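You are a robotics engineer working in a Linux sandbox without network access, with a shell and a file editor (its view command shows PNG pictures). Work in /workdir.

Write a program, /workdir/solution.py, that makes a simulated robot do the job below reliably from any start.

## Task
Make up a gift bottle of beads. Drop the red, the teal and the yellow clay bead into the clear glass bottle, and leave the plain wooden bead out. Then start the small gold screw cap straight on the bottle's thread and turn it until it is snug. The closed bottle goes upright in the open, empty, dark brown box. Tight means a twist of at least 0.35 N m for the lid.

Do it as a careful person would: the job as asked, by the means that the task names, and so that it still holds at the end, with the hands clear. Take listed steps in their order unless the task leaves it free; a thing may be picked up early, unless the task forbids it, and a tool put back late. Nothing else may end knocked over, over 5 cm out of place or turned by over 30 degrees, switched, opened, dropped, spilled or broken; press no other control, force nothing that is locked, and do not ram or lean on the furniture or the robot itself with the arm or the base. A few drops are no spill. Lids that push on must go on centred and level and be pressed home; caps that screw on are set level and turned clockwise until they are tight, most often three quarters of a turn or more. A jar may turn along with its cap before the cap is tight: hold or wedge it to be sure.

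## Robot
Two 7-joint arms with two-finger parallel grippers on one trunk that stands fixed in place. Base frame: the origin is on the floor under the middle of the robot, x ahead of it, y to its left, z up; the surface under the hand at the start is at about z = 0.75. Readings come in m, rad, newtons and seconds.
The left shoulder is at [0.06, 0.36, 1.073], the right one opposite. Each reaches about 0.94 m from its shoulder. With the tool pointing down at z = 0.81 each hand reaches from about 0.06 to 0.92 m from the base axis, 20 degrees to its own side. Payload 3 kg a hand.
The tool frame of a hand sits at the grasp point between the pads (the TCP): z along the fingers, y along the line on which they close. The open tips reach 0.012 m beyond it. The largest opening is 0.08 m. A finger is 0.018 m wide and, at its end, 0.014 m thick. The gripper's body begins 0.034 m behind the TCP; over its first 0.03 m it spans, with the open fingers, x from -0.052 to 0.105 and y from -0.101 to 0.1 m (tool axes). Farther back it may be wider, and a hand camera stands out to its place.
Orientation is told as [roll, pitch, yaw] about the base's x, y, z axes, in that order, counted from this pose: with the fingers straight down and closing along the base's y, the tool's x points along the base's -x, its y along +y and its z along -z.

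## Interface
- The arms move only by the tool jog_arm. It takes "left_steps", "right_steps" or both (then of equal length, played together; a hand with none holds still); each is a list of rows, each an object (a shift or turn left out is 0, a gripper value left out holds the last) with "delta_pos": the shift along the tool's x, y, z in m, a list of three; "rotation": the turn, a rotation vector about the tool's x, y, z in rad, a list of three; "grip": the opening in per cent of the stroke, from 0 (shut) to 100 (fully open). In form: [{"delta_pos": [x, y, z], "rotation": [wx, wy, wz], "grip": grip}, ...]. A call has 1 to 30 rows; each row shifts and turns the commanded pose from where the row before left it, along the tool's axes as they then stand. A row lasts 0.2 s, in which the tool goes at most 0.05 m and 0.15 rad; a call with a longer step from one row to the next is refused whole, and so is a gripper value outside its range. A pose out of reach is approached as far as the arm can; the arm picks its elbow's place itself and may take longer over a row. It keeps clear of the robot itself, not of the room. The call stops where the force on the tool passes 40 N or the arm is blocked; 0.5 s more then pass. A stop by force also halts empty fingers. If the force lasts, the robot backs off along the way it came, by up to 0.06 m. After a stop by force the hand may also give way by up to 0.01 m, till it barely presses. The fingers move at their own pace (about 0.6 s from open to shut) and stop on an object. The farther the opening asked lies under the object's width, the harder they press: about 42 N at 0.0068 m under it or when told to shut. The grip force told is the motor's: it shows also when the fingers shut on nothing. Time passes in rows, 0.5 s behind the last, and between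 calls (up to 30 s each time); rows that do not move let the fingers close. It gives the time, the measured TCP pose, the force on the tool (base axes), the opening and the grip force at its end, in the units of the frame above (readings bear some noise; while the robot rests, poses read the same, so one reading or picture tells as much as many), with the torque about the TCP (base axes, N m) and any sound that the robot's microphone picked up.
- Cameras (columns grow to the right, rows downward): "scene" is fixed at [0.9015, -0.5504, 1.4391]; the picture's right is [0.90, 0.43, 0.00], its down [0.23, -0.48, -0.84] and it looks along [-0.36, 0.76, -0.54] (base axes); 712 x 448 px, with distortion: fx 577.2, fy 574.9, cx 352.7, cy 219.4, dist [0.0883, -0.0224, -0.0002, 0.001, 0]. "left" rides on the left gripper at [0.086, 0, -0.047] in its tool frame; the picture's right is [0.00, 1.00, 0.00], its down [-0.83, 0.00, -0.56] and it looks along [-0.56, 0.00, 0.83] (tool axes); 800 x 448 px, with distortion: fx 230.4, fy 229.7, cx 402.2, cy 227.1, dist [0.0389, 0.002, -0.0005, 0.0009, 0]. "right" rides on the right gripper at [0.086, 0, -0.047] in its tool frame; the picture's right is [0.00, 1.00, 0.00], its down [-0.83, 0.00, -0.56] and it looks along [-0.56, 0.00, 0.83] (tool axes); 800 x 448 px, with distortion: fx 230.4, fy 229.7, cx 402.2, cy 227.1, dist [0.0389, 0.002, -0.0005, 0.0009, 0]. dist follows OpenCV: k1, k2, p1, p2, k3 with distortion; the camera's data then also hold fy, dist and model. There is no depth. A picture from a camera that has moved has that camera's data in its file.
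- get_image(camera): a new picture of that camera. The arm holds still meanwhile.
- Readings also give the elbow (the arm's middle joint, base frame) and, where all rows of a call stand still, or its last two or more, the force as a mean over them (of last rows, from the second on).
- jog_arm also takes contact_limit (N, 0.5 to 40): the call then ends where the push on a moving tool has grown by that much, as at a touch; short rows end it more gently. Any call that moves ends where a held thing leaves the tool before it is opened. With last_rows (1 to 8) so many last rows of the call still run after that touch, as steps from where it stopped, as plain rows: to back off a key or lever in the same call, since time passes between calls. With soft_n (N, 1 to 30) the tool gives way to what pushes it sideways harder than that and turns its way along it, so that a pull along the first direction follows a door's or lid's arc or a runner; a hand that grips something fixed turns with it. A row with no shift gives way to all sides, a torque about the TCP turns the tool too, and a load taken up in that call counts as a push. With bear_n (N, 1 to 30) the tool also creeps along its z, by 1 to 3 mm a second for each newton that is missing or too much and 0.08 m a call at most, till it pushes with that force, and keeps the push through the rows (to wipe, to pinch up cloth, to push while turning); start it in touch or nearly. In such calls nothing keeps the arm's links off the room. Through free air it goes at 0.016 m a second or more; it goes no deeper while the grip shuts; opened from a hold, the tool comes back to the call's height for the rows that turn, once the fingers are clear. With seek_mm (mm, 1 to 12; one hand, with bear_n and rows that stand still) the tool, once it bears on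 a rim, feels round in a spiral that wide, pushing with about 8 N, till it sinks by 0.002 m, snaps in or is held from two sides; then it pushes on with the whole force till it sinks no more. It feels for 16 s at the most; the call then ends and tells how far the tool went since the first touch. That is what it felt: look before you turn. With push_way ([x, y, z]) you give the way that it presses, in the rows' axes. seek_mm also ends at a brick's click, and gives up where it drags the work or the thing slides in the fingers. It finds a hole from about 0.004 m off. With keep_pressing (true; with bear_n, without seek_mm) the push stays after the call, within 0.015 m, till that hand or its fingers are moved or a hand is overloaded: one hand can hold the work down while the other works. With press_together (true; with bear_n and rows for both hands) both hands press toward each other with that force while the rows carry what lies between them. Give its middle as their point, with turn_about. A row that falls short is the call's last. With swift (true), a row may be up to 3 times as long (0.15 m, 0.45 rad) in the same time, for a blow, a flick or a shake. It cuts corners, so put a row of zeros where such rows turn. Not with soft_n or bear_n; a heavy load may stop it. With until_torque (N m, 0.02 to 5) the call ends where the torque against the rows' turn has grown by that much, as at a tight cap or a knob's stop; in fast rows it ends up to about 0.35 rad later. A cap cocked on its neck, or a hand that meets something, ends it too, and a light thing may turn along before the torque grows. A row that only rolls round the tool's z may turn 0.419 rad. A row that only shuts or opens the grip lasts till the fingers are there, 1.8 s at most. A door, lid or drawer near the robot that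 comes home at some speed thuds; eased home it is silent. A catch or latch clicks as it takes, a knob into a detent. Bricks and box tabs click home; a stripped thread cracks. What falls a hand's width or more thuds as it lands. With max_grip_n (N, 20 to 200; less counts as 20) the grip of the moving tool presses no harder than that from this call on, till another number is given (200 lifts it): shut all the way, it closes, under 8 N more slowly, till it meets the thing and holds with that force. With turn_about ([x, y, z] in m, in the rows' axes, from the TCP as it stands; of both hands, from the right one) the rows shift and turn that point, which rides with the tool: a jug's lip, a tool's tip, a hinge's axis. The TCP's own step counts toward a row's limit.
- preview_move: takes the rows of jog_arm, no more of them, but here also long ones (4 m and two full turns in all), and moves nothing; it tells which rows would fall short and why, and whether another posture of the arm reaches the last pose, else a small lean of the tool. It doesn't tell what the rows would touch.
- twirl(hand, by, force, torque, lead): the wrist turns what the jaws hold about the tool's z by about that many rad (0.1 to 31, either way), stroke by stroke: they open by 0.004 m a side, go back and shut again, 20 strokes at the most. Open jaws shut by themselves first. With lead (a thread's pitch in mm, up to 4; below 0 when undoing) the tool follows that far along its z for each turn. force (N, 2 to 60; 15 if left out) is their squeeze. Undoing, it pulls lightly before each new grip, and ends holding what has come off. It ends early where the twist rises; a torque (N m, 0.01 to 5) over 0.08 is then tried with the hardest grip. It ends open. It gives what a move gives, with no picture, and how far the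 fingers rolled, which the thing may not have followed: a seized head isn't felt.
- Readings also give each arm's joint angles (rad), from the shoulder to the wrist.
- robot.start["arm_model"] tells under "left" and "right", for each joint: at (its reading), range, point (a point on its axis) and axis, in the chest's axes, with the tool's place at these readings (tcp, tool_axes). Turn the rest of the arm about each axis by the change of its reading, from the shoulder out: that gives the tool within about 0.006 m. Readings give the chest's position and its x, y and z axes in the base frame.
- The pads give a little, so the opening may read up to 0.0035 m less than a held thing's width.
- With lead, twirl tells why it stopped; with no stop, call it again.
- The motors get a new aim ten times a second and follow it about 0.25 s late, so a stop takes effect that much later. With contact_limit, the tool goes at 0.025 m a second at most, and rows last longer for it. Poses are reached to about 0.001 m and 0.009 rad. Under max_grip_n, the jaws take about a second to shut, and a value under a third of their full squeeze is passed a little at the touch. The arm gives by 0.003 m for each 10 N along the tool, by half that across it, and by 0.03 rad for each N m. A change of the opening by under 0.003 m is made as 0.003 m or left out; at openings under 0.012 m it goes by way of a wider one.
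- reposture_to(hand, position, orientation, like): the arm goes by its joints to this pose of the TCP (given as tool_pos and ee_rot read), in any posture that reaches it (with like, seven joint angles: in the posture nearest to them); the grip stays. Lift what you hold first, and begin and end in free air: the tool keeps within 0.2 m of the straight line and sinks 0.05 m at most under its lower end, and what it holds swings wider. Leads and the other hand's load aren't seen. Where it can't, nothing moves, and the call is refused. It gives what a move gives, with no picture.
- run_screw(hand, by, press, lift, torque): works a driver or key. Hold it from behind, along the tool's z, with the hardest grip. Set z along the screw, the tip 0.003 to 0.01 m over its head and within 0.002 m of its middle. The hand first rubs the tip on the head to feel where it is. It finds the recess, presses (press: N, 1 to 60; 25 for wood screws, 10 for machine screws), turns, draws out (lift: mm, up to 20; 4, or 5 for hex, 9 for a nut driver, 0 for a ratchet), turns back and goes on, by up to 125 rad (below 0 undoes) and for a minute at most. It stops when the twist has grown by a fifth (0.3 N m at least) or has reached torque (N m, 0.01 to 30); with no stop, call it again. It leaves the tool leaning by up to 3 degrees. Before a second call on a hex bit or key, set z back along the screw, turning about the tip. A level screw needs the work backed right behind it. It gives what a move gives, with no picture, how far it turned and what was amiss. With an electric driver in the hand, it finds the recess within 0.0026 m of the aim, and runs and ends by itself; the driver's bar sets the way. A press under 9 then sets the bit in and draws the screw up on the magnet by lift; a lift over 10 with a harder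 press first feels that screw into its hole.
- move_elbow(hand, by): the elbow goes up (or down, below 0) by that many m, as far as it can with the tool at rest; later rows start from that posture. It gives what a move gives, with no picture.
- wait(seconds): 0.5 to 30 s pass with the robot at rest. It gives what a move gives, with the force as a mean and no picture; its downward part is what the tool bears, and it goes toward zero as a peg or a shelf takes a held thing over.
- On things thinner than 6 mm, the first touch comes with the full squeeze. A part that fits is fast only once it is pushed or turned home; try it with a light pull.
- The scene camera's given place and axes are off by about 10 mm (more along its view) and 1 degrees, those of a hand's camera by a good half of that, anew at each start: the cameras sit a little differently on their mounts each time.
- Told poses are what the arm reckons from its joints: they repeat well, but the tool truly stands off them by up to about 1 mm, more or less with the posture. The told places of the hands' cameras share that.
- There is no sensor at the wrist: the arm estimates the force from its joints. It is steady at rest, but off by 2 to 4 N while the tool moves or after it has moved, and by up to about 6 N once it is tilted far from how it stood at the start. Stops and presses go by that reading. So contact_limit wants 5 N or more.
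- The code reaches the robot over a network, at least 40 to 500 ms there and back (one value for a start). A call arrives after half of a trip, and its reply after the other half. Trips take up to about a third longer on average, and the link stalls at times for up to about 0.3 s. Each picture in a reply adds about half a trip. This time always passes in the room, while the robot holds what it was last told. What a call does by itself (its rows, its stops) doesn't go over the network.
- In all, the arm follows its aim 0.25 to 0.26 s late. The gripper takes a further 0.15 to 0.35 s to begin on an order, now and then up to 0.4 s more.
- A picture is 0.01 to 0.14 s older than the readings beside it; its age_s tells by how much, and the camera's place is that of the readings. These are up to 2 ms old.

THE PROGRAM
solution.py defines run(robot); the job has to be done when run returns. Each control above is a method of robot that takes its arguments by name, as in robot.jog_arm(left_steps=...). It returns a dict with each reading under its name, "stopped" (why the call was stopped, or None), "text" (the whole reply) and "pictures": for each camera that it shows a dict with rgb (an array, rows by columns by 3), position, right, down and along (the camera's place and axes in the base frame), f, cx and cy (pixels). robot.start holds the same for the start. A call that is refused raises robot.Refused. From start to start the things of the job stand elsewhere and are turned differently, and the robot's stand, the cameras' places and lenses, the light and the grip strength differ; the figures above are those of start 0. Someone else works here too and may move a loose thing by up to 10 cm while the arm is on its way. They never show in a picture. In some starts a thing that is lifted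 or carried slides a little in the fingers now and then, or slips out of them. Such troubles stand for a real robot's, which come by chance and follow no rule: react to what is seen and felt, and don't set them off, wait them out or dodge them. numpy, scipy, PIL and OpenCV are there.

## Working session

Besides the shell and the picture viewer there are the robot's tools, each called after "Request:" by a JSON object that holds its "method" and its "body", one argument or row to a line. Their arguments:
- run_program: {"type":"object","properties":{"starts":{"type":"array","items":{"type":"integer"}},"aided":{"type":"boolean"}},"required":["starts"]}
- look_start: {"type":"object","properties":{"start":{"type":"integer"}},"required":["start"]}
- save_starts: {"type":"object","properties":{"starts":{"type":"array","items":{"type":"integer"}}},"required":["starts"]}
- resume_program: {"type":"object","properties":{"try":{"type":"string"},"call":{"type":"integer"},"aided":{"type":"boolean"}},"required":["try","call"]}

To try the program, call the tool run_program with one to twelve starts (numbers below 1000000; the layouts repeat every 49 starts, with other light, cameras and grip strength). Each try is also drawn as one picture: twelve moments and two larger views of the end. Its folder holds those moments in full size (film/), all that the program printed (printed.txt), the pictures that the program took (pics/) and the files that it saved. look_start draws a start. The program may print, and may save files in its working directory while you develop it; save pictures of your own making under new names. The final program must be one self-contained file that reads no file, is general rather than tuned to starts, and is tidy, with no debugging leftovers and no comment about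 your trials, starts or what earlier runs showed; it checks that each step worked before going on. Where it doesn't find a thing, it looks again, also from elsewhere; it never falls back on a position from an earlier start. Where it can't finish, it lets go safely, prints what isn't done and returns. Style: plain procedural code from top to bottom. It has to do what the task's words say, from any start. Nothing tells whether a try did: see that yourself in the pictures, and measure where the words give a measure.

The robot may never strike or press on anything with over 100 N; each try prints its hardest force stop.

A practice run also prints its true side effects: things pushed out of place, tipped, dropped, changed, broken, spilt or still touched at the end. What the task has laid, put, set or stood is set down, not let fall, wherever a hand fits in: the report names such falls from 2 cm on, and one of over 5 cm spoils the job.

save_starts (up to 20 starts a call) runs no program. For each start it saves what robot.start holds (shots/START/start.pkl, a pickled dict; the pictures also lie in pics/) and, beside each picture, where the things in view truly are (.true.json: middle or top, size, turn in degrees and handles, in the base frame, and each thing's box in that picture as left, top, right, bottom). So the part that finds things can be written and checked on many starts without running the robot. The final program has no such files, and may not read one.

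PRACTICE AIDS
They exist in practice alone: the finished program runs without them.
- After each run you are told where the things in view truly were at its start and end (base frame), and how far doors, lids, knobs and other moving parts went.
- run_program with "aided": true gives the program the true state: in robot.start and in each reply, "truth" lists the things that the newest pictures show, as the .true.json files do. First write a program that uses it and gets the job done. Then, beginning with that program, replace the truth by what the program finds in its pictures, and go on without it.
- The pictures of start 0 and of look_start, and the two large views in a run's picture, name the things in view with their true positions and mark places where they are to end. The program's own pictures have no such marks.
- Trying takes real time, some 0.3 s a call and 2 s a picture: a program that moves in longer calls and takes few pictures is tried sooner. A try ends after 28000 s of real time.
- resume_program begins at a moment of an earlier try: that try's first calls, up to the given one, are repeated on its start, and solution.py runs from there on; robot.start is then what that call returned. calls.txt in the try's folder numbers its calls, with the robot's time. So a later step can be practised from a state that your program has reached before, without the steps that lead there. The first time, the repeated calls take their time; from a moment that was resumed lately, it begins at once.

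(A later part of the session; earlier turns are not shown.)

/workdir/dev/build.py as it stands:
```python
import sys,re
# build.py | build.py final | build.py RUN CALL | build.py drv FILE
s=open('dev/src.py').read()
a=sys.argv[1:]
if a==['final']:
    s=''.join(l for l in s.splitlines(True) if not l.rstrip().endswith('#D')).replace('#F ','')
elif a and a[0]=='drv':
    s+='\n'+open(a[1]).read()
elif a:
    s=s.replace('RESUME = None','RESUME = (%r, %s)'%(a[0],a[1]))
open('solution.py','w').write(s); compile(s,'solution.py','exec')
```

```bash
cd /workdir; sed -n 1,330p dev/src.py
```

```text
"""Drop three clay beads into a glass bottle, screw its cap on and stand it in the gift box.

A pose is (x, y, z, yaw, lean): with a lean of 0 the fingers point straight down, and a lean tips
them toward the heading given by yaw, about the line on which they close.
"""
import warnings
import pickle  #D

import cv2
import numpy as np
from scipy.optimize import least_squares
from scipy.spatial.transform import Rotation

TABLE = 0.75
HOVER = 0.93                  # at this height of the TCP a hand passes over the bottle
SIDE = {"left": 1, "right": -1}
DOWN = np.diag([-1.0, 1.0, -1.0])
ZONE = (np.array([0.5, -0.66]), np.array([0.9, 0.6]))      # where things are looked for
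CELL = 0.002
SURVEY = [(0.56, 0.32, 1.06, 0), (0.60, 0.22, 0.98, 0.9), (0.62, 0.10, 0.98, -0.9),
          (0.60, 0.0, 1.06, 0), (0.70, 0.14, 1.06, 0)]     # left hand; mirrored for the right

# Colours are log(R/G) and log(B/G) less those of the table, each with its tolerance.
BEADS = {"red bead": (0.69, 0.55, 0.25, 0.2), "teal bead": (-0.83, 0.58, 0.3, 0.2),
         "yellow bead": (-0.2, -0.24, 0.1, 0.22)}
GOLD = (-0.05, 0.0, 0.16, 0.3)
DARK_GOLD = (0.05, -0.05, 0.25, 0.35)
BROWN = (0.1, 0.25, 0.2, 0.2)
GLASS = (-0.12, 0.4, 0.3, 0.3)
# The least match that counts as a sighting.
SURE = {"bottle": 0.34, "closed bottle": 0.62, "fallen bottle": 0.88, "cap": 0.48,
        "upturned cap": 0.78, "box": 0.3, **dict.fromkeys(BEADS, 0.7)}
UPSET = {"bottle": "fallen bottle", "closed bottle": "fallen bottle", "cap": "upturned cap"}

# Half length, half width, corner radius and height of each thing.
SHAPE = {"bottle": (0, 0, 0.033, 0.128), "closed bottle": (0, 0, 0.033, 0.132),
         "fallen bottle": (0.035, 0, 0.033, 0.066), "cap": (0, 0, 0.02, 0.016),
         "upturned cap": (0, 0, 0.02, 0.016), "box": (0.05, 0.0375, 0, 0.03),
         **dict.fromkeys(BEADS, (0, 0, 0.0105, 0.016))}
# Height of the TCP over the table, opening on the way in, width held and squeeze.
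GRASP = {"bottle": (0.122, 0.066, 0.035, 200), "closed bottle": (0.124, 0.066, 0.0385, 200),
         "fallen bottle": (0.036, 0.08, 0.065, 200), "cap": (0.0155, 0.06, 0.0385, 200),
         "upturned cap": (0.0155, 0.06, 0.0385, 200),
         **dict.fromkeys(BEADS, (0.0145, 0.036, 0.018, 20))}
RING = 0.1108                 # height of the gold ring round the bottle's neck
RIM = TABLE + 0.128
LOW_LIFT = 0.016              # clears the bare table
HIGH_LIFT = 0.044             # clears small things and the box's rim
TWIST, TIGHT = 0.58, 0.45     # aimed at and accepted, in N m: well over 0.35, as readings are rough
LEAST_TURN = 2.5              # a cap that sits straight turns farther than this before it is tight
CAP_LEAN = 0.25               # a deep grip on the cap is made aslant, so that the pads don't catch
TRIES = 10                    # for each step of the job

state = {}                    # the newest readings
last_yaw = {"left": 0.0, "right": 0.0}
mount = {"left": np.zeros(6), "right": np.zeros(6)}        # how each camera sits off its place
place = {}                    # name: (x, y, yaw) of the things that stand on the table
held = {}                     # hand: (name, the pose at which it was gripped)
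table = {}                    # its front edge, and the distance of each cell from other things
LOG = []  #D
def note(*a):  #D
    print("%4.0f #%d" % (state["time_s"], state["call"]), *[np.round(x, 4).tolist() if isinstance(x, (np.ndarray, float, list)) else str(x)[:110] for x in a], file=open("notes.txt", "a"))  #D
RESUME = None  #D
class Recorder:  #D
    def __init__(self, robot):  #D
        self.robot, self.Refused = robot, robot.Refused  #D
        self.old = pickle.load(open("/workdir/runs/%s/replies.pkl" % RESUME[0], "rb"))[:RESUME[1] + 1] if RESUME else []  #D
        self.start = self.old[0][1] if RESUME else robot.start  #D
        self.replies = [("start", self.start)]  #D
    def __getattr__(self, name):  #D
        def call(**k):  #D
            if len(self.replies) < len(self.old):  #D
                kind, reply = self.old[len(self.replies)]  #D
                assert kind == name, (len(self.replies), kind, name)  #D
            else: reply = getattr(self.robot, name)(**k)  #D
            self.replies.append((name, reply))  #D
            state["call"] = len(self.replies) - 1  #D
            return reply  #D
        return call  #D
def true_of(name):  #D
    ts = state.get("truth") or []  #D
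    key = {"bottle": "gift bottle", "cap": "lid", "box": "kraft gift box"}.get(name.split()[-1], "clay bead")  #D
    ts = [t for t in ts if t["name"] == key]  #D
    if not ts or name not in place: return ""  #D
    t = min(ts, key=lambda t: np.linalg.norm(t["centre"][:2] - place[name][:2]))  #D
    return "err " + str(((place[name][:2] - t["centre"][:2]) * 1e3).round(1).tolist())  #D


# ---------------------------------------------------------------- moving

def heading(angle):
    return np.array([np.cos(angle), np.sin(angle)])


def wrap(angle):
    return (angle + np.pi) % (2 * np.pi) - np.pi


def tool_axes(yaw, lean):
    return Rotation.from_euler("yz", [-lean, yaw]).as_matrix() @ DOWN


def measured_axes(hand):
    return Rotation.from_euler("xyz", state[hand + "_ee_rot"]).as_matrix() @ DOWN


def pose(hand):
    """The measured pose, with the yaw counted on through whole turns."""
    axes = measured_axes(hand)
    yaw = last_yaw[hand] + wrap(np.arctan2(-axes[0, 1], axes[1, 1]) - last_yaw[hand])
    lean = np.arctan2(axes[:2, 2] @ heading(yaw), -axes[2, 2])
    return np.r_[state[hand + "_tool_pos"], yaw, lean]


def at_height(goal, z):
    return np.r_[goal[:2], z, goal[3:]]


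def jog(robot, hand, rows, **options):
    """Plays the rows; tells whether they ran to their end."""
    state.update(robot.jog_arm(**{hand + "_steps": rows}, **options))
    if state["stopped"] and not options: note("STOP", hand, state["stopped"])  #D
    if hand in held and not holds(hand, held[hand][0]):
        name = held.pop(hand)[0]
        note("LOST", name, pose(hand))  #D
        place[name] = np.r_[pose(hand)[:2], 0]
    return not state["stopped"]


def move(robot, hand, goal, pace=0.04, **options):
    """Goes straight to the goal, by at most pace in a row; tells whether nothing stopped it."""
    start, axes = pose(hand), measured_axes(hand)
    way = goal - start
    roll = Rotation.from_matrix(axes @ tool_axes(*start[3:]).T).as_rotvec()
    turn = np.hypot(*way[3:]) + np.linalg.norm(roll)
    count = int(np.ceil(max(np.linalg.norm(way[:3]) / pace, turn / 0.14, 1)))
    for first in range(0, count, 30):
        shares = np.arange(first + 1, min(first + 30, count) + 1) / count
        rows = []
        for share in shares:
            after = (Rotation.from_rotvec(roll * (1 - share)).as_matrix()
                     @ tool_axes(*(start + way * share)[3:]))
            rows.append({"delta_pos": (axes.T @ way[:3] / count).tolist(),
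                         "rotation": Rotation.from_matrix(axes.T @ after).as_rotvec().tolist()})
            axes = after
        last_yaw[hand] = start[3] + way[3] * shares.mean()
        if not jog(robot, hand, rows, **options):
            return False
    return True


def reach(robot, hand, goal, pace=0.04):
    """Moves through free air and takes up what is left of the way; tells whether it got there."""
    for _ in range(3):
        if np.all(np.abs(goal - pose(hand)) < [0.0005, 0.0005, 0.0008, 0.01, 0.01]):
            break
        if not move(robot, hand, goal, pace):
            return False
    if not np.all(np.abs(goal - pose(hand)) < [0.003, 0.003, 0.003, 0.04, 0.04]): note("SHORT", hand, goal, pose(hand), state[hand + "_joint angles"])  #D
    return np.all(np.abs(goal - pose(hand)) < [0.003, 0.003, 0.003, 0.04, 0.04])


def travel(robot, hand, goal, pace=0.04):
    """Rises clear of the things on the table, then goes to the goal."""
    here = pose(hand)
    if here[2] < HOVER - 0.005 and not move(robot, hand, at_height(here, HOVER), pace):
        return False
    return reach(robot, hand, goal, pace)


def feel(robot, hand, goal, limit=8):
    """Moves slowly and stops at a touch; tells how far short of the goal the hand is."""
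    move(robot, hand, goal, pace=0.006, contact_limit=limit)
    return np.linalg.norm(goal[:3] - pose(hand)[:3])


def park(robot, hand):
    goal = np.array([0.45, 0.4 * SIDE[hand], 1.1, 0, 0])
    if hand not in held and np.linalg.norm(goal - pose(hand)) > 0.05:
        travel(robot, hand, goal)


def other(hand):
    return "right" if hand == "left" else "left"


def open_to(robot, hand, gap):
    held.pop(hand, None)
    if abs(state[hand + "_finger_gap"] - gap) > 0.002:
        jog(robot, hand, [{"grip": gap / 0.0008}, {}])


def shut(robot, hand, squeeze=200):
    jog(robot, hand, [{"grip": 0}, {}, {}], max_grip_n=squeeze)


def holds(hand, name):
    return abs(state[hand + "_finger_gap"] - GRASP[name][2]) < 0.0055


# ---------------------------------------------------------------- seeing

def set_mount(view, offset):
    view["eye"] = view["told eye"] + view["told axes"] @ offset[:3]
    view["axes"] = view["told axes"] @ Rotation.from_rotvec(offset[3:]).as_matrix()


def project(view, points):
    lens = view["lens"]
    seen = (points - view["eye"]) @ view["axes"]
    depth = np.maximum(seen[..., 2], 1e-3)
    x, y = np.clip(seen[..., 0] / depth, -4, 4), np.clip(seen[..., 1] / depth, -4, 4)
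    k1, k2, p1, p2, k3 = lens["dist"]
    r2 = np.minimum(x * x + y * y, 5.0)
    gain = 1 + r2 * (k1 + r2 * (k2 + r2 * k3))
    column = (x * gain + 2 * p1 * x * y + p2 * (r2 + 2 * x * x)) * lens["f"] + lens["cx"]
    row = (y * gain + p1 * (r2 + 2 * y * y) + 2 * p2 * x * y) * lens["fy"] + lens["cy"]
    return np.stack([column, row], -1).astype(np.float32)


def sample(view, points):
    """Brightness and colour at a grid of points; NaN where they aren't seen."""
    return cv2.remap(view["tone"], project(view, points), None, cv2.INTER_LINEAR,
                     borderValue=(np.nan,) * 3)


def blank(view, points):
    """Blanks out the part of the picture that a convex body with these corners covers."""
    mask = np.zeros(view["tone"].shape[:2], np.uint8)
    cv2.fillConvexPoly(mask, cv2.convexHull(project(view, points).astype(np.int32)), 1)
    view["tone"][mask > 0] = np.nan


def blank_bottle(view, xy, foot):
    blank(view, np.vstack([np.r_[xy, foot + z] + radius * spokes(16)
                           for z, radius in ((0, 0.036), (0.092, 0.036), (0.134, 0.023))]))


def plane(low, high, step, z):
    x, y = np.meshgrid(np.arange(low[0], high[0], step), np.arange(low[1], high[1], step),
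                       indexing="ij")
    return np.dstack([x, y, np.full_like(x, z)])


def patch(centre, size, step, z):
    return plane(centre[:2] - size, centre[:2] + size + step / 2, step, z)


def spokes(count):
    return np.c_[heading(np.arange(count) * 2 * np.pi / count).T, np.zeros(count)]


def steepness(view, points):
    ray = view["eye"] - points
    return ray[..., 2] / np.linalg.norm(ray, axis=-1)


def take_view(robot, hand):
    """A picture from that hand, without the hand itself, in tones relative to the table's."""
    reply = robot.get_image(camera=hand)  #D
    state["truth"] = reply.get("truth")  #D
    picture = reply["pictures"][hand]  #D
    #F picture = robot.get_image(camera=hand)["pictures"][hand]
    red, green, blue = cv2.split(np.log(picture["rgb"].astype(np.float32) + 8))
    view = {"hand": hand, "lens": picture, "tone": np.dstack([green, red - green, blue - green]),
            "told eye": np.array(picture["position"]),
            "told axes": np.array([picture["right"], picture["down"], picture["along"]]).T}
    set_mount(view, mount[hand])
    profile = ((-0.006, 0.018), (0.022, 0.018), (-0.004, -0.034), (0.04, -0.02))
    finger = np.array([(x, y + state[hand + "_finger_gap"] / 2, z)
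                       for x in (-0.013, 0.013) for y, z in profile])
    body = np.array([(0.03, y, z) for y in (-0.1, 0, 0.1) for z in (-0.027, -0.06)])
    for part in (finger, finger * [1, -1, 1], body):
        blank(view, pose(hand)[:3] + part @ measured_axes(hand).T)
    grid = plane((0.56, -0.6), (max(0.77, view["eye"][0] + 0.12), 0.6), 0.004, TABLE)
    view["tone"] -= np.nanmedian(sample(view, grid)[steepness(view, grid) > 0.45], 0)
    if hand in held and state["truth"]: note("held", held[hand][0], min([(np.linalg.norm(t["centre"] - pose(hand)[:3]), ((t["centre"] - pose(hand)[:3]) @ measured_axes(hand) * 1e3).round(1).tolist(), t["tilt"]) for t in state["truth"] if t["name"] in ("lid", "clay bead", "gift bottle") and t["name"][-3:] == {"cap": "lid"}.get(held[hand][0][-3:], held[hand][0][-3:])] or [(0, "unseen")])[1:])  #D
    LOG.append(dict({k: x for k, x in view.items() if k != "tone"}, truth=state["truth"], pose=pose(hand), gap=state[hand + "_finger_gap"], place=dict(place), held=dict(held), mount=mount[hand], t=state["time_s"]))  #D
    return view


def likeness(tone, colour):
    red, blue = (tone[..., 1] - colour[0]) / colour[2], (tone[..., 2] - colour[1]) / colour[3]
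    return np.nan_to_num(np.exp(-(red ** 2 + blue ** 2) ** 2))


def ring_mean(image, inner, outer, step):
    """The mean over a ring round each cell."""
    size = int(outer / step) + 1
    radius = np.hypot(*np.mgrid[-size:size + 1, -size:size + 1]) * step
    kernel = ((radius >= inner) & (radius <= outer)).astype(np.float32)
    return cv2.filter2D(image, -1, kernel / kernel.sum(), borderType=cv2.BORDER_REPLICATE)


def peak(view, grid, score):
    score = np.where(steepness(view, grid) > 0.5, score, 0)
    index = np.unravel_index(score.argmax(), score.shape)
    return grid[index], float(score[index])


def contrast(view, points, way):
    return np.nan_to_num(sample(view, points + way) - sample(view, points - way))


def find_bead(view, low, high, colour):
    """A round spot of the bead's colour, with none of that colour round it."""
    grid = plane(low - 0.022, high + 0.022, 0.001, TABLE + 0.008)
    tone = sample(view, grid)
    like = likeness(tone, colour)
    score = (ring_mean(like, 0, 0.008, 0.001)
             - 2 * ring_mean(like + np.isnan(tone[..., 0]), 0.017, 0.022, 0.001))
    point, score = peak(view, grid[22:-22, 22:-22], score[22:-22, 22:-22])
    weight = like * (np.linalg.norm(grid - point, axis=2) < 0.022) + 1e-12
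    return np.r_[np.average(grid.reshape(-1, 3), 0, weight.ravel()), 0], score


def ring_match(view, grid, count):
    score, to_blue = 0, np.float32([[1, 0], [0, 0], [1, 1]])
    for way in spokes(count):
        inner, ring, outer = [sample(view, grid + radius * way) @ to_blue
                              for radius in (0.0145, 0.0185, 0.0225)]
        match = np.tanh((np.minimum(inner, outer) - ring) / [0.12, 0.06]).mean(-1)
        score = score + np.nan_to_num(np.maximum(match, -0.15))
    return score / count


def find_bottle(view, low, high):
    """The gold ring at the neck: a thin circle with less blue than the glass beside it."""
    grid = plane(low, high, 0.002, TABLE + RING)
    grid = patch(peak(view, grid, ring_match(view, grid, 20))[0], 0.003, 0.0002, TABLE + RING)
```

```bash
cd /workdir; sed -n 545,1292p dev/src.py
```

```text
    table["room"] = cv2.distanceTransform(1 - busy, cv2.DIST_L2, 5) * CELL
    cv2.imwrite("map.png", np.vstack([np.clip(128 + 150 * tone, 0, 255), np.dstack([np.clip(table["room"] * 4000, 0, 255)] * 3)]).astype("u1"))  #D


def survey(robot):
    """Finds all things, and how the cameras sit from how their pictures agree on them."""
    views = []
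    for shift in (0.0, 0.05):
        for hand in SIDE:
            views += survey_views(robot, hand, shift)
        tracks = {name: agreeing(views, name) for name in ("bottle", "cap", "box", *BEADS)}
        offsets = least_squares(mount_misfit, np.r_[mount["left"], mount["right"]], loss="soft_l1",
                                x_scale=0.005, args=(views, tracks)).x
        mount.update(left=offsets[:6], right=offsets[6:])
        misfit = mount_misfit(offsets, views, tracks)  #D
        note("survey", {n[:4]: len(t) for n, t in tracks.items()}, (offsets * 1e3).round(1), "rms %.2f" % misfit.std())  #D
        for view in views:
            set_mount(view, mount[view["hand"]])
        if all(len(track) > 1 for track in tracks.values()):
            break
    place.update({name: position(track) for name, track in tracks.items() if track})
    map_table(views)
    note("edge", float(table["edge"]))  #D


def search(robot, name):
    """Looks over the whole table for a thing; tells its name, or what it is called if upset."""
    place.pop(name, None)
    views = []
    for shift, least in ((0.0, 2), (0.05, 1)):
        for hand in SIDE:
            views += survey_views(robot, hand, shift)
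        for form in filter(None, (name, UPSET.get(name))):
            track = agreeing(views, form)
            if len(track) >= least:
                place[form] = position(track)
                note("found", form, place[form], len(track), true_of(form))  #D
                return form
    raise RuntimeError(f"the {name} is nowhere to be seen")


# ---------------------------------------------------------------- planning

def shoulder(hand):
    return np.array([0.06, 0.36 * SIDE[hand], 1.073])


def distance_from(hand, xy):
    return np.linalg.norm(xy[..., :2] - shoulder(hand)[:2], axis=-1)


def bearing(hand, xy):
    return np.arctan2(xy[1] - shoulder(hand)[1], xy[0] - shoulder(hand)[0])


def in_reach(hand, goal):
    """Whether the wrist stays well within the arm's length, and its last joint within its range."""
    fingers = tool_axes(*goal[3:])[:, 2]
    flange = goal[:3] - 0.21 * fingers - shoulder(hand)
    stretch = np.hypot(flange @ fingers, np.linalg.norm(np.cross(flange, fingers)) - 0.088)
    return stretch < 0.7 and -1.8 < (bearing(hand, goal) - goal[3]) * SIDE[hand] < 3.35


def distance_to(name, points):
    """How far points lie beside a thing on the table."""
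    along, offset = heading(place[name][2]), points[..., :2] - place[name][:2]
    beyond = np.abs(offset @ np.array([along, [-along[1], along[0]]]).T) - SHAPE[name][:2]
    return np.linalg.norm(np.maximum(beyond, 0), axis=-1) - SHAPE[name][2]


def room_at(points):
    cells = np.round((points[..., :2] - (ZONE[0] - 0.06)) / CELL).astype(int)
    cells = np.clip(cells, 0, np.array(table["room"].shape) - 1)
    return table["room"][cells[..., 0], cells[..., 1]]


def hand_points(gap, yaw, lean):
    """Points on the fingers, the gripper's body and the wrist, from the TCP in the base's axes."""
    fingers = [(x, side * (gap / 2 + y), z) for side in (1, -1) for x in (-0.009, 0.009)
               for y, z in ((0, 0.012), (0.014, 0.012), (0.017, 0), (0.024, -0.017))]
    body = [(x, y, z) for x in np.linspace(-0.052, 0.105, 9) for y in np.linspace(-0.1, 0.1, 11)
            for z in (-0.034, -0.09)]
    wrist = [point + [0, 0, z] for point in 0.052 * spokes(8) for z in (-0.13, -0.17, -0.21, -0.25)]
    return np.array(fingers + body + wrist) @ tool_axes(yaw, lean).T


def crowding(points, ignore):
    """0 where the points keep well clear of all things, 1 or more where they touch one."""
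    height = points[..., 2] - TABLE
    gaps = [(np.maximum(room_at(points), height - 0.008), 0.015, 1),
            (np.maximum(table["edge"] + 0.39 - points[..., 0], height - 0.25), 0.02, 2)]
    for name in place.keys() - set(ignore):
        gap = np.maximum(distance_to(name, points), height - SHAPE[name][3])
        gaps.append((gap, 0.025, 6) if "bottle" in name else (gap, 0.015, 2))
    return sum(weight * np.maximum(1 - gap.min(-1) / margin, 0) ** 2
               for gap, margin, weight in gaps)


def poses_over(hand, xy, z, least_lean=0):
    """For each yaw, the pose at that point which leans least and is still in reach."""
    for turn in np.arange(-4, 9.1, 0.25) * np.pi / 8:
        yaw = bearing(hand, xy) - SIDE[hand] * turn
        for lean in np.arange(least_lean, 0.61, 0.05) * np.sign(np.cos(turn)):
            goal = np.array([xy[0], xy[1], z + 0.005 * abs(lean), yaw, lean])
            if in_reach(hand, goal) and in_reach(hand, at_height(goal, HOVER)):
                yield goal
                break


def grasp_cost(hand, goal, name):
    points = goal[:3] + hand_points(GRASP[name][1], *goal[3:])
    too_low = points[16:, 2].min() < TABLE + 0.012
    return (crowding(points, [name]) + 20 * too_low + 3 * abs(goal[4])
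            + 0.08 * abs(goal[3] - bearing(hand, goal)) + 2 * distance_from(hand, goal))


def plan_grasp(name, hands=tuple(SIDE)):
    choices = [(hand, goal) for hand in hands
               for goal in poses_over(hand, place[name], TABLE + GRASP[name][0])]
    if not choices:
        raise RuntimeError(f"the {name} is out of reach")
    return min(choices, key=lambda choice: grasp_cost(*choice, name))


def level_pose(hand, xy, z, way):
    """A hand that lies level with its camera up, the fingers pointing that way."""
    return np.r_[xy[:2], z, way + np.pi * SIDE[hand], 0.03 - np.pi / 2]


def plan_hold(hand, xy, ignore=("bottle", "cap", *BEADS)):
    """The level pose round a bottle's body that has most room on its way in, and its crowding."""
    choices = []
    for swing in (0.8, 0.68, 0.92, 0.55, 1.05):
        way = bearing(hand, xy) - swing * SIDE[hand]
        goal = level_pose(hand, xy[:2] - 0.002 * heading(way), TABLE + 0.0535, way)
        points = goal[:3] + hand_points(0.08, *goal[3:])
        points = np.vstack([points, points + np.r_[0.03 * heading(goal[3]), 0]])
        choices.append((crowding(points, ignore), goal))
        if choices[-1][0] == 0:
            break
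    return min(choices, key=lambda choice: choice[0])


def free_ground(name, points):
    """How much room that thing would have round it at each of these points."""
    gaps = [room_at(points)] + [distance_to(rest, points) for rest in place if rest != name]
    return np.min(gaps, 0) - SHAPE[name][2]


def way_is_free(name, xy):
    return free_ground(name, np.linspace(place[name][:2], xy[:2], 60)).min() > 0.004


def spot_cost(name, xy):
    """How poor a place is for the bottle or the cap: too far for a hand, or too crowded."""
    stretch = max(distance_from(hand, xy) for hand in (SIDE if name == "bottle" else ["left"]))
    cost = (max(stretch - 0.755, 0) / 0.015) ** 2
    for rest in (["cap", *BEADS] if name == "bottle" else ["bottle"]):
        if rest in place:
            wanted = 0.135 if rest in BEADS else 0.16
            cost += (max(wanted - np.linalg.norm(place[rest][:2] - xy), 0) / 0.025) ** 2
    return cost + (2 * plan_hold("right", xy)[0] if name == "bottle" else 0)


def free_spots(name, hands):
    """Places for that thing which these hands reach, with a cost for tight room or a near edge."""
    low, high = (table["edge"] + 0.055, -0.22), (table["edge"] + 0.25, 0.125)
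    points = plane(low, high, 0.015, 0)[..., :2].reshape(-1, 2)
    return [(xy, 20 * max(0.03 - room, 0) + 5 * max(table["edge"] + 0.15 - xy[0], 0))
            for xy, room in zip(points, free_ground(name, points))
            if room > 0.012 and all(distance_from(hand, xy) < 0.755 for hand in hands)]


def cheapest(choices):
    if not choices:
        raise RuntimeError("there is no room left on the table")
    return min(choices, key=lambda choice: choice[0])[1]


def better_spot(name):
    """A free place that is clearly better than the one where the thing stands, or None."""
    staying = spot_cost(name, place[name][:2]) - 1
    if staying <= 0:
        return None
    return cheapest([(staying, None)] + [
        (cost + spot_cost(name, xy) + 0.5 * np.linalg.norm(xy - place[name][:2])
         + 0.6 * (not way_is_free(name, xy)), xy) for xy, cost in free_spots(name, ["left"])])


# ---------------------------------------------------------------- handling

def look_from(robot, hand, goal, name):
    """Looks for a thing from above its place, then from higher up and from the sides."""
    for ahead, up in ((0, 0), (0, 0.08), (-0.08, 0.08), (0.06, 0.08)):
        above = at_height(goal, HOVER + up) + np.r_[ahead * heading(goal[3]), 0, 0, 0]
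        if up == 0 or in_reach(hand, above):
            travel(robot, hand, above)
            if spot(take_view(robot, hand), name):
                return True
    return False


def still_there(robot, hand, name):
    """A last look at a thing from where the hand stands."""
    before = place[name]
    seen = spot(take_view(robot, hand), name)
    return seen and np.linalg.norm(place[name][:2] - before[:2]) < 0.006


def come_over(robot, hand, goal, name):
    """Brings an empty hand over a thing; tells whether the thing is where it was thought to be."""
    park(robot, other(hand))
    open_to(robot, hand, GRASP.get(name, (0, 0.08))[1])
    before = place[name]
    if not look_from(robot, hand, goal, name):
        recover(robot, name)
        return False
    return np.linalg.norm(place[name][:2] - before[:2]) < 0.008


def grasp(robot, hand, goal, name):
    """Comes down on a thing and grips it; where that fails, opens and goes up again."""
    if reach(robot, hand, at_height(goal, HOVER)) and feel(robot, hand, goal) < 0.004:
        shut(robot, hand, GRASP[name][3])
        note("grasp", name, hand, goal, "gap", state[hand + "_finger_gap"], "F", state[hand + "_grasp_force"])  #D
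        if holds(hand, name):
            held[hand] = (name, goal)
            return True
    note("GRASP FAILED", name, pose(hand), state["stopped"])  #D
    release(robot, hand, GRASP[name][1])
    return False


def release(robot, hand, gap):
    open_to(robot, hand, gap)
    here = pose(hand)
    move(robot, hand, at_height(here, max(here[2], HOVER)), pace=0.02)


def rock(robot, hand):
    """Tilts the hand to either side while it presses down."""
    rows = [{"rotation": [0.025 * way, 0, 0]} for way in (0, 1, -1, -1, 1) for _ in range(4)]
    jog(robot, hand, rows, bear_n=15, push_way=(-measured_axes(hand)[2]).tolist())


def let_go(robot, hand, name):
    """Leaves a thing standing; one that has caught on a finger and rises with it is rocked free."""
    here = pose(hand)
    for attempt in range(TRIES):
        open_to(robot, hand, GRASP[name][2] + 0.013)
        if attempt:
            rock(robot, hand)
        for _ in range(3):
            if reach(robot, hand, at_height(here, here[2] + 0.026), pace=0.01):
                break
        shut(robot, hand, 20)
        if not holds(hand, name):
            release(robot, hand, GRASP[name][1])
            return
        note("CLINGS", name, pose(hand), state[hand + "_finger_gap"])  #D
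        feel(robot, hand, at_height(here, here[2] - 0.002), limit=6)
    raise RuntimeError(f"the {name} is caught on a finger")


def set_down(robot, hand, goal, name):
    """Lowers what the hand holds till it stands, and lets go."""
    if hand in held:
        feel(robot, hand, at_height(goal, goal[2] - 0.003), limit=6)
        note("set down", goal, pose(hand), state["stopped"])  #D
        let_go(robot, hand, name)
    else:
        release(robot, hand, GRASP[name][1])


def put_back(robot, hand):
    """Returns what a hand still holds to where it was taken, and leaves the hand open and clear."""
    if hand not in held:
        release(robot, hand, max(state[hand + "_finger_gap"], 0.052))
        return
    name, taken = held[hand]
    height = HOVER if taken[2] < RIM - 0.05 else max(pose(hand)[2], taken[2] + HIGH_LIFT)
    move(robot, hand, at_height(pose(hand), height), pace=0.015)
    reach(robot, hand, at_height(taken, height), pace=0.015)
    set_down(robot, hand, taken, name)


def leave_bottle(robot, hand):
    """Opens a hand if it lies level, draws it back and sets it upright again."""
    here = pose(hand)
    if here[4] < -1:
        open_to(robot, hand, 0.08)
        back = here + np.r_[0.035 * heading(here[3]), 0.003, 0, 0]
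        move(robot, hand, back, pace=0.01)
        move(robot, hand, at_height(back + np.r_[0.06 * heading(here[3]), 0, 0, 0], 1.0), pace=0.03)
        park(robot, hand)


def make_room(robot, name):
    """Moves the bottle or the cap to where both can be worked on, if it doesn't stand there."""
    for _ in range(TRIES):
        xy = better_spot(name)
        if xy is None:
            return
        hand, goal = plan_grasp(name)
        if not come_over(robot, hand, goal, name):
            continue
        goal[:2] = place[name][:2]
        there = np.r_[xy, goal[2:]]
        lift = goal[2] + (LOW_LIFT if way_is_free(name, xy) else HIGH_LIFT)
        note("shift", name, "to", xy, "lift", lift - goal[2])  #D
        if not grasp(robot, hand, goal, name):
            continue
        if move(robot, hand, at_height(goal, lift), pace=0.01):
            reach(robot, hand, at_height(there, lift), pace=0.015)
        there[:2] = place[name][:2] = pose(hand)[:2]
        set_down(robot, hand, there, name)
        come_over(robot, hand, there, name)


# ---------------------------------------------------------------- mishaps

def take_upset(robot, hand, goal, name):
    park(robot, other(hand))
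    open_to(robot, hand, GRASP[name][1])
    return travel(robot, hand, at_height(goal, HOVER)) and grasp(robot, hand, goal, name)


def stand_up(robot):
    """Takes a fallen bottle by its middle, tips the hand level and sets the bottle on its foot."""
    name = "fallen bottle"
    choices = [(hand, np.r_[place[name][:2], TABLE + GRASP[name][0], place[name][2] + turn, 0])
               for hand in SIDE for turn in (0, 2 * np.pi, -2 * np.pi)]
    choices = [(grasp_cost(*choice, name), choice) for choice in choices if in_reach(*choice)]
    if not choices:
        raise RuntimeError("the bottle has fallen over out of reach")
    hand, goal = cheapest(choices)
    if not take_upset(robot, hand, goal, name):
        return
    del place[name]
    xy = cheapest([(cost + spot_cost("bottle", xy) + 5 * plan_hold(hand, xy, [])[0], xy)
                   for xy, cost in free_spots("bottle", SIDE)])
    goal = plan_hold(hand, xy, [])[1]
    note("stand at", goal)  #D
    if (travel(robot, hand, np.r_[xy, HOVER, goal[3] / 4, 0], pace=0.02)
            and reach(robot, hand, at_height(goal, HOVER))
            and reach(robot, hand, at_height(goal, 0.84))):
< truncated lines 347-384 >
    """Passes an upturned cap from one hand to the other, which sets it down right way up."""
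    giver, goal = plan_grasp("upturned cap")
    taker = other(giver)
    if not take_upset(robot, giver, goal, "upturned cap"):
        return
    del place["upturned cap"]
    xy = cheapest([(cost + spot_cost("cap", xy), xy) for xy, cost in free_spots("cap", SIDE)])
    place["cap"] = np.r_[xy, 0]
    open_to(robot, taker, 0.06)
    if face_other(robot, giver, 0) and giver in held and face_other(robot, taker, 0.075):
        hand_over(robot, giver, taker)
    for hand in SIDE:
        park(robot, hand)
    for hand in list(held):
        reach(robot, hand, np.r_[held[hand][1][:2], HOVER, pose(hand)[3] / 4, 0])
        put_back(robot, hand)


def recover(robot, name):
    """Finds a thing that isn't where it was, and sets it right if it has fallen over."""
    for attempt in range(TRIES):
        form = search(robot, name)
        if form == name:
            break
        (stand_up if form == "fallen bottle" else turn_over)(robot)
        place.pop(form, None)
    else:
        raise RuntimeError(f"the {name} couldn't be set upright")
    if attempt and name == "bottle":
        for bead in BEADS:
            if bead not in place and not is_inside(robot, bead):
                search(robot, bead)


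# ---------------------------------------------------------------- the beads

def shows_inside(view, name):
    """Whether the bead's colour, paled by the glass, shows at the foot of the bottle."""
    grid = patch(place["bottle"], 0.034, 0.001, TABLE + 0.014)
    _, red, blue = cv2.split(np.nan_to_num(sample(view, grid)))
    tint = red + 0.3 * blue               # about 0 for bare glass and its highlights
    like = {"red bead": tint > 0.13, "teal bead": (tint < -0.15) & (blue > 0.35),
            "yellow bead": (tint < -0.08) & (blue < 0.3)}[name]
    within = distance_to("bottle", grid) < -0.006
    share = ring_mean(like.astype(np.float32), 0, 0.006, 0.001)[within].max()
    note("inside", name, "%.2f" % share)  #D
    return share > 0.4


def drop_in(robot, hand, name):
    """Carries a gripped bead over the bottle's mouth and lets it go; tells whether it got there."""
    taken = held[hand][1]
    offset = tool_axes(*taken[3:]).T @ [0, 0, TABLE + 0.008 - taken[2]]
    for _ in range(4):
        goal = min(poses_over(hand, place["bottle"], RIM + 0.015), default=None,
                   key=lambda goal: 10 * abs(goal[4]) + abs(goal[3]))
        if goal is None:
            return False
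        travel(robot, hand, at_height(goal, HOVER), pace=0.03)
        if hand not in held or not look_from(robot, hand, goal, "bottle"):
            return False
        if np.linalg.norm(place["bottle"][:2] - goal[:2]) < 0.008:
            goal[:2] = place["bottle"][:2] - (tool_axes(*goal[3:]) @ offset)[:2]
            if (reach(robot, hand, at_height(goal, HOVER)) and feel(robot, hand, goal) < 0.003
                    and hand in held and still_there(robot, hand, "bottle")):
                release(robot, hand, GRASP[name][1])
                return True
    return False


def is_inside(robot, name):
    """Looks into the bottle from up to three sides."""
    hand = min(SIDE, key=lambda hand: np.linalg.norm(pose(hand)[:2] - place["bottle"][:2]))
    for yaw in (0, 1, -1):
        goal = min(poses_over(hand, place["bottle"], HOVER), default=None,
                   key=lambda goal: abs(goal[3] - yaw))
        if goal is not None and travel(robot, hand, goal):
            view = take_view(robot, hand)
            if spot(view, "bottle") and shows_inside(view, name):
                return True
    return False


def add_bead(robot, name):
    for _ in range(TRIES):
        make_room(robot, "bottle")
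        hand, goal = plan_grasp(name)
        seen = come_over(robot, hand, goal, name)
        if distance_to("bottle", place[name]) > 0:
            goal[:2] = place[name][:2]
            if not seen or not grasp(robot, hand, goal, name):
                continue
            if not drop_in(robot, hand, name):
                put_back(robot, hand)
                come_over(robot, *plan_grasp("bottle"), "bottle")
        if is_inside(robot, name):
            del place[name]
            return
    raise RuntimeError(f"the {name} didn't get into the bottle")


def fill_bottle(robot):
    """Adds each bead that lies on the table."""
    for name in list(BEADS) * 2:
        if name in place:
            add_bead(robot, name)


# ---------------------------------------------------------------- the cap

def hold_bottle(robot):
    """Takes the bottle's body in the right hand, from the side, so that it can't turn."""
    goal = plan_hold("right", place["bottle"][:2])[1]
    back = goal + np.r_[0.03 * heading(goal[3]), 0, 0, 0]
    open_to(robot, "right", 0.08)
    move(robot, "right", at_height(pose("right"), 1.0))
    if not (reach(robot, "right", at_height(back, 0.97))
            and reach(robot, "right", at_height(back, 0.86))
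            and still_there(robot, "right", "bottle")
            and feel(robot, "right", back) < 0.004 and feel(robot, "right", goal) < 0.004):
        note("HOLD FAILED", pose("right"), goal, state["stopped"])  #D
        return False
    shut(robot, "right")
    note("hold", goal, pose("right"), state["right_finger_gap"], state["right_grasp_force"])  #D
    return abs(state["right_finger_gap"] - 0.065) < 0.004


def take_cap(robot):
    """Centres the cap with a first grip, then takes it with a second one across that."""
    poses = poses_over("left", place["cap"], TABLE + GRASP["cap"][0])
    upright = [goal for goal in poses if goal[4] == 0]
    pairs = list(zip(upright, upright[16:]))          # a quarter turn apart
    if not pairs:
        return False
    second, first = min(pairs, key=lambda pair: sum(grasp_cost("left", one, "cap") for one in pair))
    if not come_over(robot, "left", first, "cap"):
        return False
    first[:2] = second[:2] = place["cap"][:2]
    if not grasp(robot, "left", first, "cap"):
        return False
    second[:2] = pose("left")[:2]
    release(robot, "left", GRASP["cap"][1])
    return grasp(robot, "left", second, "cap")


def turn_cap(robot):
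    """Turns three quarters clockwise, pressing lightly; tells whether the twist rose on the way."""
    for _ in range(2):
        last_yaw["left"] = pose("left")[3] - 1.2
        if not jog(robot, "left", [{"rotation": [0, 0, 0.1]}] * 24, bear_n=8, until_torque=0.25):
            note("turn", pose("left"), state["left_ft_force"], twist(), state["left_finger_gap"], state["stopped"])  #D
            return True
    return False


def twist():
    """The twist on the cap as the hands feel it; the resting hand feels it better."""
    return 0.3 * state["left_ft_torque"][2] - 0.7 * state["right_ft_torque"][2]


def regrip(robot, goal):
    open_to(robot, "left", 0.052)
    move(robot, "left", at_height(pose("left"), goal[2] + 0.004))
    reach(robot, "left", at_height(goal, goal[2] + 0.004))
    reach(robot, "left", goal)
    shut(robot, "left")


def tighten(robot):
    """Turns in small steps up to the twist aimed at and lets go; tells whether the cap is tight."""
    before, twists, most = twist(), [0, 0], 0
    for step in range(24):
        jog(robot, "left", [{"rotation": [0, 0, 0.04]}, {}, {}])
        twists.append(twist() - before)
        most = max(most, np.mean(twists[-3:]))
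        if most > TWIST or (step > 6 and np.mean(twists[-3:]) < 0.1):
            break
    loaded = twist()
    open_to(robot, "left", 0.052)
    note("tighten", np.round(twists[2:], 2), "shed %.2f" % (loaded - twist()), pose("left")[2])  #D
    return (most + loaded - twist()) / 2 > TIGHT


def set_cap_on(robot):
    """Lowers the held cap till it sinks over the neck; tells the pose for turning it, or None."""
    xy = place["bottle"][:2]
    above = np.r_[xy, HOVER, pose("right")[3] + 1.9, 0]
    travel(robot, "left", above, pace=0.03)
    if "left" not in held or not look_from(robot, "left", above, "bottle"):
        return None
    goal = np.r_[place["bottle"][:2], RIM + 0.0035, bearing("left", xy) + 1.6, 0]
    if not reach(robot, "left", at_height(goal, HOVER)):
        return None
    feel(robot, "left", goal, limit=6)
    note("touch", pose("left"), state["stopped"], state["left_finger_gap"])  #D
    if "left" not in held:
        return None
    touch = pose("left")[2]
    if touch > RIM + 0.0115:
        jog(robot, "left", [{}] * 3, bear_n=10, seek_mm=4)
        note("seek", pose("left"), (pose("left")[2] - touch) * 1e3, state["stopped"], state["left_ft_force"])  #D
        if pose("left")[2] > max(touch - 0.004, RIM + 0.0115):
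            return None
    goal[:2] = (goal[:2] + pose("left")[:2]) / 2
    return goal


def unscrew(robot, goal):
    regrip(robot, goal - [0, 0, 0, 2, 0])
    last_yaw["left"] = pose("left")[3]
    state.update(robot.twirl(hand="left", by=-8, force=40, torque=1, lead=-4))
    note("unscrewed", pose("left"), state["left_finger_gap"], state["stopped"], state["text"][-100:])  #D


def screw_on(robot):
    """Turns the cap tight on the held bottle; if tight too soon, it is cocked and comes off."""
    goal = set_cap_on(robot)
    if goal is None or "left" not in held:
        return False
    gripped, turned = held["left"], 0
    for _ in range(6):
        risen = turn_cap(robot)
        turned += goal[3] - pose("left")[3]
        regrip(robot, goal)
        if risen and tighten(robot):
            note("turned", turned)  #D
            if turned > LEAST_TURN:
                return True
            break
        if risen:
            turned += goal[3] - pose("left")[3]
            regrip(robot, goal)
    unscrew(robot, goal)
    if holds("left", "cap"):
        held["left"] = gripped
    return False


def close_bottle(robot):
    for _ in range(TRIES):
        fill_bottle(robot)
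        make_room(robot, "bottle")
        make_room(robot, "cap")
        hand, goal = plan_grasp("bottle", ["right"])
        seen = come_over(robot, hand, goal, "bottle")
        if not seen or place.keys() & BEADS or not take_cap(robot):
            continue
        taken = held["left"][1]
        travel(robot, "left", at_height(taken, HOVER), pace=0.03)
        x, y = place["bottle"][:2]
        aside = np.array([max(x, table["edge"] + 0.17), y + 0.2, HOVER, 0, 0])
        travel(robot, "left", aside, pace=0.03)
        closed = "left" in held and hold_bottle(robot) and screw_on(robot)
        put_back(robot, "left")
        travel(robot, "left", aside)
        leave_bottle(robot, "right")
        if closed:
            del place["cap"]
            place["closed bottle"] = place.pop("bottle")
            return
    raise RuntimeError("the cap didn't go on tight")


# ---------------------------------------------------------------- the box

def box_offset(view, xy, foot):
    """How far the box's middle lies from under a bottle at xy, by the rim that shows round it."""
    blank_bottle(view, xy[:2], foot)
    found, score = fit_outline(view, box_match, np.r_[xy[:2], TABLE + 0.029], place["box"][2],
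                               [(0.02, 0.0005, 0, 1, 0.003)])
    note("box under", (found[:2] - xy[:2]) * 1e3, score)  #D
    return np.linalg.norm(found[:2] - xy[:2]) if score > 0.25 else np.inf


def lower_into_box(robot, hand, there):
    """Lowers the bottle; where its foot meets the rim, tries a little to either side."""
    lift = there[2] + HIGH_LIFT
    for shift in (0, 0.003, -0.003, 0.006, -0.006):
        goal = there + np.r_[shift * heading(place["box"][2] + np.pi / 2), 0, 0, 0]
        if not (move(robot, hand, at_height(pose(hand), lift), pace=0.01)
                and reach(robot, hand, at_height(goal, lift), pace=0.02) and hand in held):
            return False
        if not shift and box_offset(take_view(robot, hand), goal, TABLE + HIGH_LIFT) > 0.007:
            return False
        feel(robot, hand, at_height(goal, there[2] - 0.002), limit=6)
        note("box down", shift, pose(hand) - goal, state["stopped"])  #D
        if pose(hand)[2] < there[2] + 0.014:
            let_go(robot, hand, "closed bottle")
            return True
    return False


def is_boxed(robot, hand, there):
    """Whether the cap shows at its full height over the middle of the box."""
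    name = "closed bottle"
    return (look_from(robot, hand, np.r_[place[name][:2], there[2:]], name)
            and distance_to("box", place[name]) == 0
            and box_offset(take_view(robot, hand), place[name], TABLE) < 0.018)


def plan_boxing(name):
    """A hand and its pose over the box, with the fingers closing across the box's width."""
    choices = [(5 * abs(goal[4]) + 0.1 * abs(goal[3]) + abs(np.sin(goal[3] - place["box"][2]))
                + 2 * distance_from(hand, goal), (hand, goal))
               for hand in SIDE
               for goal in poses_over(hand, place["box"], TABLE + GRASP[name][0], CAP_LEAN)
               if goal[4] > 0 and in_reach(hand, np.r_[place[name][:2], goal[2:]])]
    if not choices:
        raise RuntimeError("the box is out of reach")
    return cheapest(choices)


def box_bottle(robot):
    name = "closed bottle"
    for _ in range(TRIES):
        hand, there = plan_boxing(name)
        goal = np.r_[place[name][:2], there[2:]]
        if not come_over(robot, hand, there, "box") or not come_over(robot, hand, goal, name):
            continue
        there[:2], goal[:2] = place["box"][:2], place[name][:2]
        if not grasp(robot, hand, goal, name):
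            continue
        if lower_into_box(robot, hand, there):
            place[name][:2] = pose(hand)[:2]
        else:
            put_back(robot, hand)
        if is_boxed(robot, hand, there):
            return
    raise RuntimeError("the bottle didn't get into the box")


# ---------------------------------------------------------------- the job

def clear_hands(robot):
    """Sets down what is held and parks the hands; one that steadies the bottle lets go last."""
    for hand in sorted(SIDE, key=lambda hand: -pose(hand)[4]):
        if hand in held or pose(hand)[4] > -1:
            put_back(robot, hand)
        leave_bottle(robot, hand)
        park(robot, hand)


def run(robot):
    warnings.filterwarnings("ignore", "All-NaN slice")
    robot = Recorder(robot)  #D
    state.update(robot.start)
    undone = ["beads into the bottle", "cap on tight", "bottle into the box"]
    try:
        survey(robot)
        for name in ("box", "cap", *BEADS, "bottle"):
            if name not in place:
                recover(robot, name)
        fill_bottle(robot)
        undone.pop(0)
        close_bottle(robot)
        undone.pop(0)
        box_bottle(robot)
        print("done")
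    except (RuntimeError, robot.Refused) as trouble:
        print(f"stopped, because {trouble}; not done: {', '.join(undone)}")
    finally:  #D
        pickle.dump(LOG, open("log.pkl", "wb"))  #D
        pickle.dump(robot.replies, open("replies.pkl", "wb"))  #D
    clear_hands(robot)
```

```bash
cd /workdir; ls -d runs/05*; cat runs/053*/printed.txt | cut -c1-260; sed -n 890,930p dev/src.py
```

```text
runs/050_start45
runs/051_start45
runs/052_start45
runs/053_start45
start [0.646, 0.201, 0.875, 0.028, 0.0] 0.0388 [('tle', [0.646, 0.201, 0.816], 0), ('lid', [0.646, 0.201, 0.876], 0), ('box', [0.647, 0.2, 0.765], 0)]
    ['contact_limit'] 5 [0.646, 0.2, 0.898, 0.028, -0.002] [0.6, 0.0, -1.2] stopped in row 3 (left hand): the force on the tool changed by as much as was asked; the commanded pose now li
    ['bear_n', 'push_way'] 20 [0.648, 0.2, 0.874, 0.026, 0.002] [-2.0, 1.0, 13.1] 
    ['contact_limit'] 5 [0.646, 0.201, 0.898, 0.026, 0.002] [0.5, 0.2, -0.6] stopped in row 3 (left hand): the force on the tool changed by as much as was asked; the commanded pose now li
    ['bear_n', 'push_way'] 20 [0.648, 0.199, 0.874, 0.03, 0.005] [-1.2, 0.0, 15.4] 
    ['contact_limit'] 5 [0.647, 0.201, 0.9, 0.03, -0.0] [1.5, -1.4, -0.1] stopped in row 2 (left hand): the force on the tool changed by as much as was asked; the commanded pose now li
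    ['bear_n', 'push_way'] 20 [0.648, 0.199, 0.875, 0.019, 0.01] [0.4, 0.8, 13.6] 
let go [0.646, 0.202, 0.929, 0.028, -0.001] 0.0655 [('tle', [0.647, 0.195, 0.816], 0), ('lid', [0.647, 0.195, 0.875], 0), ('box', [0.648, 0.196, 0.765], 0)]
 346 #0 CLINGS closed bottle [0.6464, 0.2006, 0.9012, 0.028, 0.0] 0.0388
 357 #0 CLINGS closed bottle [0.6466, 0.2016, 0.9012, 0.026, 0.002] 0.0388
 368 #0 CLINGS closed bottle [0.6463, 0.2016, 0.9018, 0.03, -0.0] 0.039

down [0.647, 0.194, 0.875, 0.027, 0.257] 0.0517 [('tle', [0.647, 0.195, 0.816], 0), ('lid', [0.647, 0.195, 0.875], 0), ('box', [0.648, 0.196, 0.765], 0)]
    ['bear_n', 'push_way'] 20 [0.648, 0.195, 0.858, 0.024, 0.265] [-3.8, 3.4, 17.4] 
rocked [0.648, 0.195, 0.858, 0.024, 0.265] 0.0494 [('tle', [0.651, 0.194, 0.816], 0), ('lid', [0.652, 0.194, 0.875], 0), ('box', [0.648, 0.196, 0.765], 0)]
probe [0.647, 0.195, 0.903, 0.024, 0.251] 0.0 [('tle', [0.654, 0.194, 0.816], 0), ('lid', [0.654, 0.194, 0.875], 0), ('box', [0.651, 0.195, 0.765], 0)]
end [0.647, 0.194, 0.929, 0.024, 0.249] 0.0663 [('tle', [0.654, 0.194, 0.816], 0), ('lid', [0.654, 0.194, 0.875], 0), ('box', [0.651, 0.195, 0.765], 0)]
            and reach(robot, hand, at_height(goal, 0.84))):
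        feel(robot, hand, goal, limit=6)
        note("stood", pose(hand), state["stopped"])  #D
    open_to(robot, hand, 0.08)
    leave_bottle(robot, hand)


def roll(robot, hand, angle):
    return jog(robot, hand, [{"rotation": [0, 0, angle / 6]}] * 6)


def slide(robot, hand, length):
    return jog(robot, hand, [{"delta_pos": [0, 0, length / 8]}] * 8, contact_limit=10)


def face_other(robot, hand, back):
    """Lays a hand level over the middle of the table, so that it points at the other one."""
    quarter = SIDE[hand] * np.pi / 2
    goal = np.array([table["edge"] + 0.14, back * SIDE[hand], 1.02, quarter, -np.pi / 2])
    aside = np.r_[goal[0], 0.2 * SIDE[hand], goal[2:]]
    return (travel(robot, hand, np.r_[aside[:3], quarter / 4, 0], pace=0.03)
            and reach(robot, hand, aside) and reach(robot, hand, goal))


def hand_over(robot, giver, taker):
    """The taker grips the cap from the other side, with its fingers across the giver's."""
    roll(robot, taker, SIDE[taker] * np.pi / 2)
    note("facing", state["left_tool_pos"], state["right_tool_pos"], state["left_joint angles"], state["right_joint angles"])  #D
    if giver in held and slide(robot, taker, 0.06):
        shut(robot, taker)
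    note("handed", state["left_tool_pos"], state["right_tool_pos"], state[taker + "_finger_gap"], state[taker + "_ft_force"], state["stopped"])  #D
    if holds(taker, "cap"):
        held[taker] = ("cap", plan_grasp("cap", [taker])[1])
    open_to(robot, giver if taker in held else taker, 0.06)
    slide(robot, giver, -0.06)
    roll(robot, taker, -SIDE[taker] * np.pi / 2)


def turn_over(robot):
    """Passes an upturned cap from one hand to the other, which sets it down right way up."""
    giver, goal = plan_grasp("upturned cap")
```

```bash
cd /workdir; python - <<'E'
import glob,re,ast
for key in ("set down","box down"):
    v=[]
    for f in sorted(glob.glob('runs/*/notes.txt')):
        for l in open(f):
            if key in l:
                ls=re.findall(r'\[[^\]]*\]',l)
                try:
                    if key=="set down": g,p=map(ast.literal_eval,ls[:2]); d=p[2]-g[2]
                    else: d=ast.literal_eval(ls[0])[2]
                    v.append((round(d*1e3,1),f[5:-10]))
                except Exception as e: pass
    print(key,len(v),sorted(v)[-12:])
E
sed -i 's/        feel(robot, hand, at_height(here, here\[2\] - 0.002), limit=6)/        feel(robot, hand, at_height(here, here[2] - 0.002), limit=12)/' dev/src.py; grep -n "limit=12" dev/src.py; python dev/build.py drv dev/d4.py
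```

```text
set down 67 [(0.8, '030_start4'), (0.8, '032_start17'), (0.9, '032_start14'), (1.0, '034_start29'), (1.0, '036_start49'), (1.3, '031_start9'), (1.4, '032_start14'), (2.2, '033_start23'), (2.4, '032_start14'), (3.6, '030_start9'), (9.1, '030_start7'), (9.5, '032_start14')]
box down 48 [(2.4, '032_start15'), (2.4, '036_start49'), (2.4, '036_start51'), (2.4, '036_start52'), (2.5, '036_start103'), (2.5, '037_start115'), (2.6, '030_start4'), (2.6, '033_start24'), (2.6, '036_start63'), (2.8, '030_start12'), (2.8, '033_start22'), (2.8, '036_start54')]
805:        feel(robot, hand, at_height(here, here[2] - 0.002), limit=12)
```

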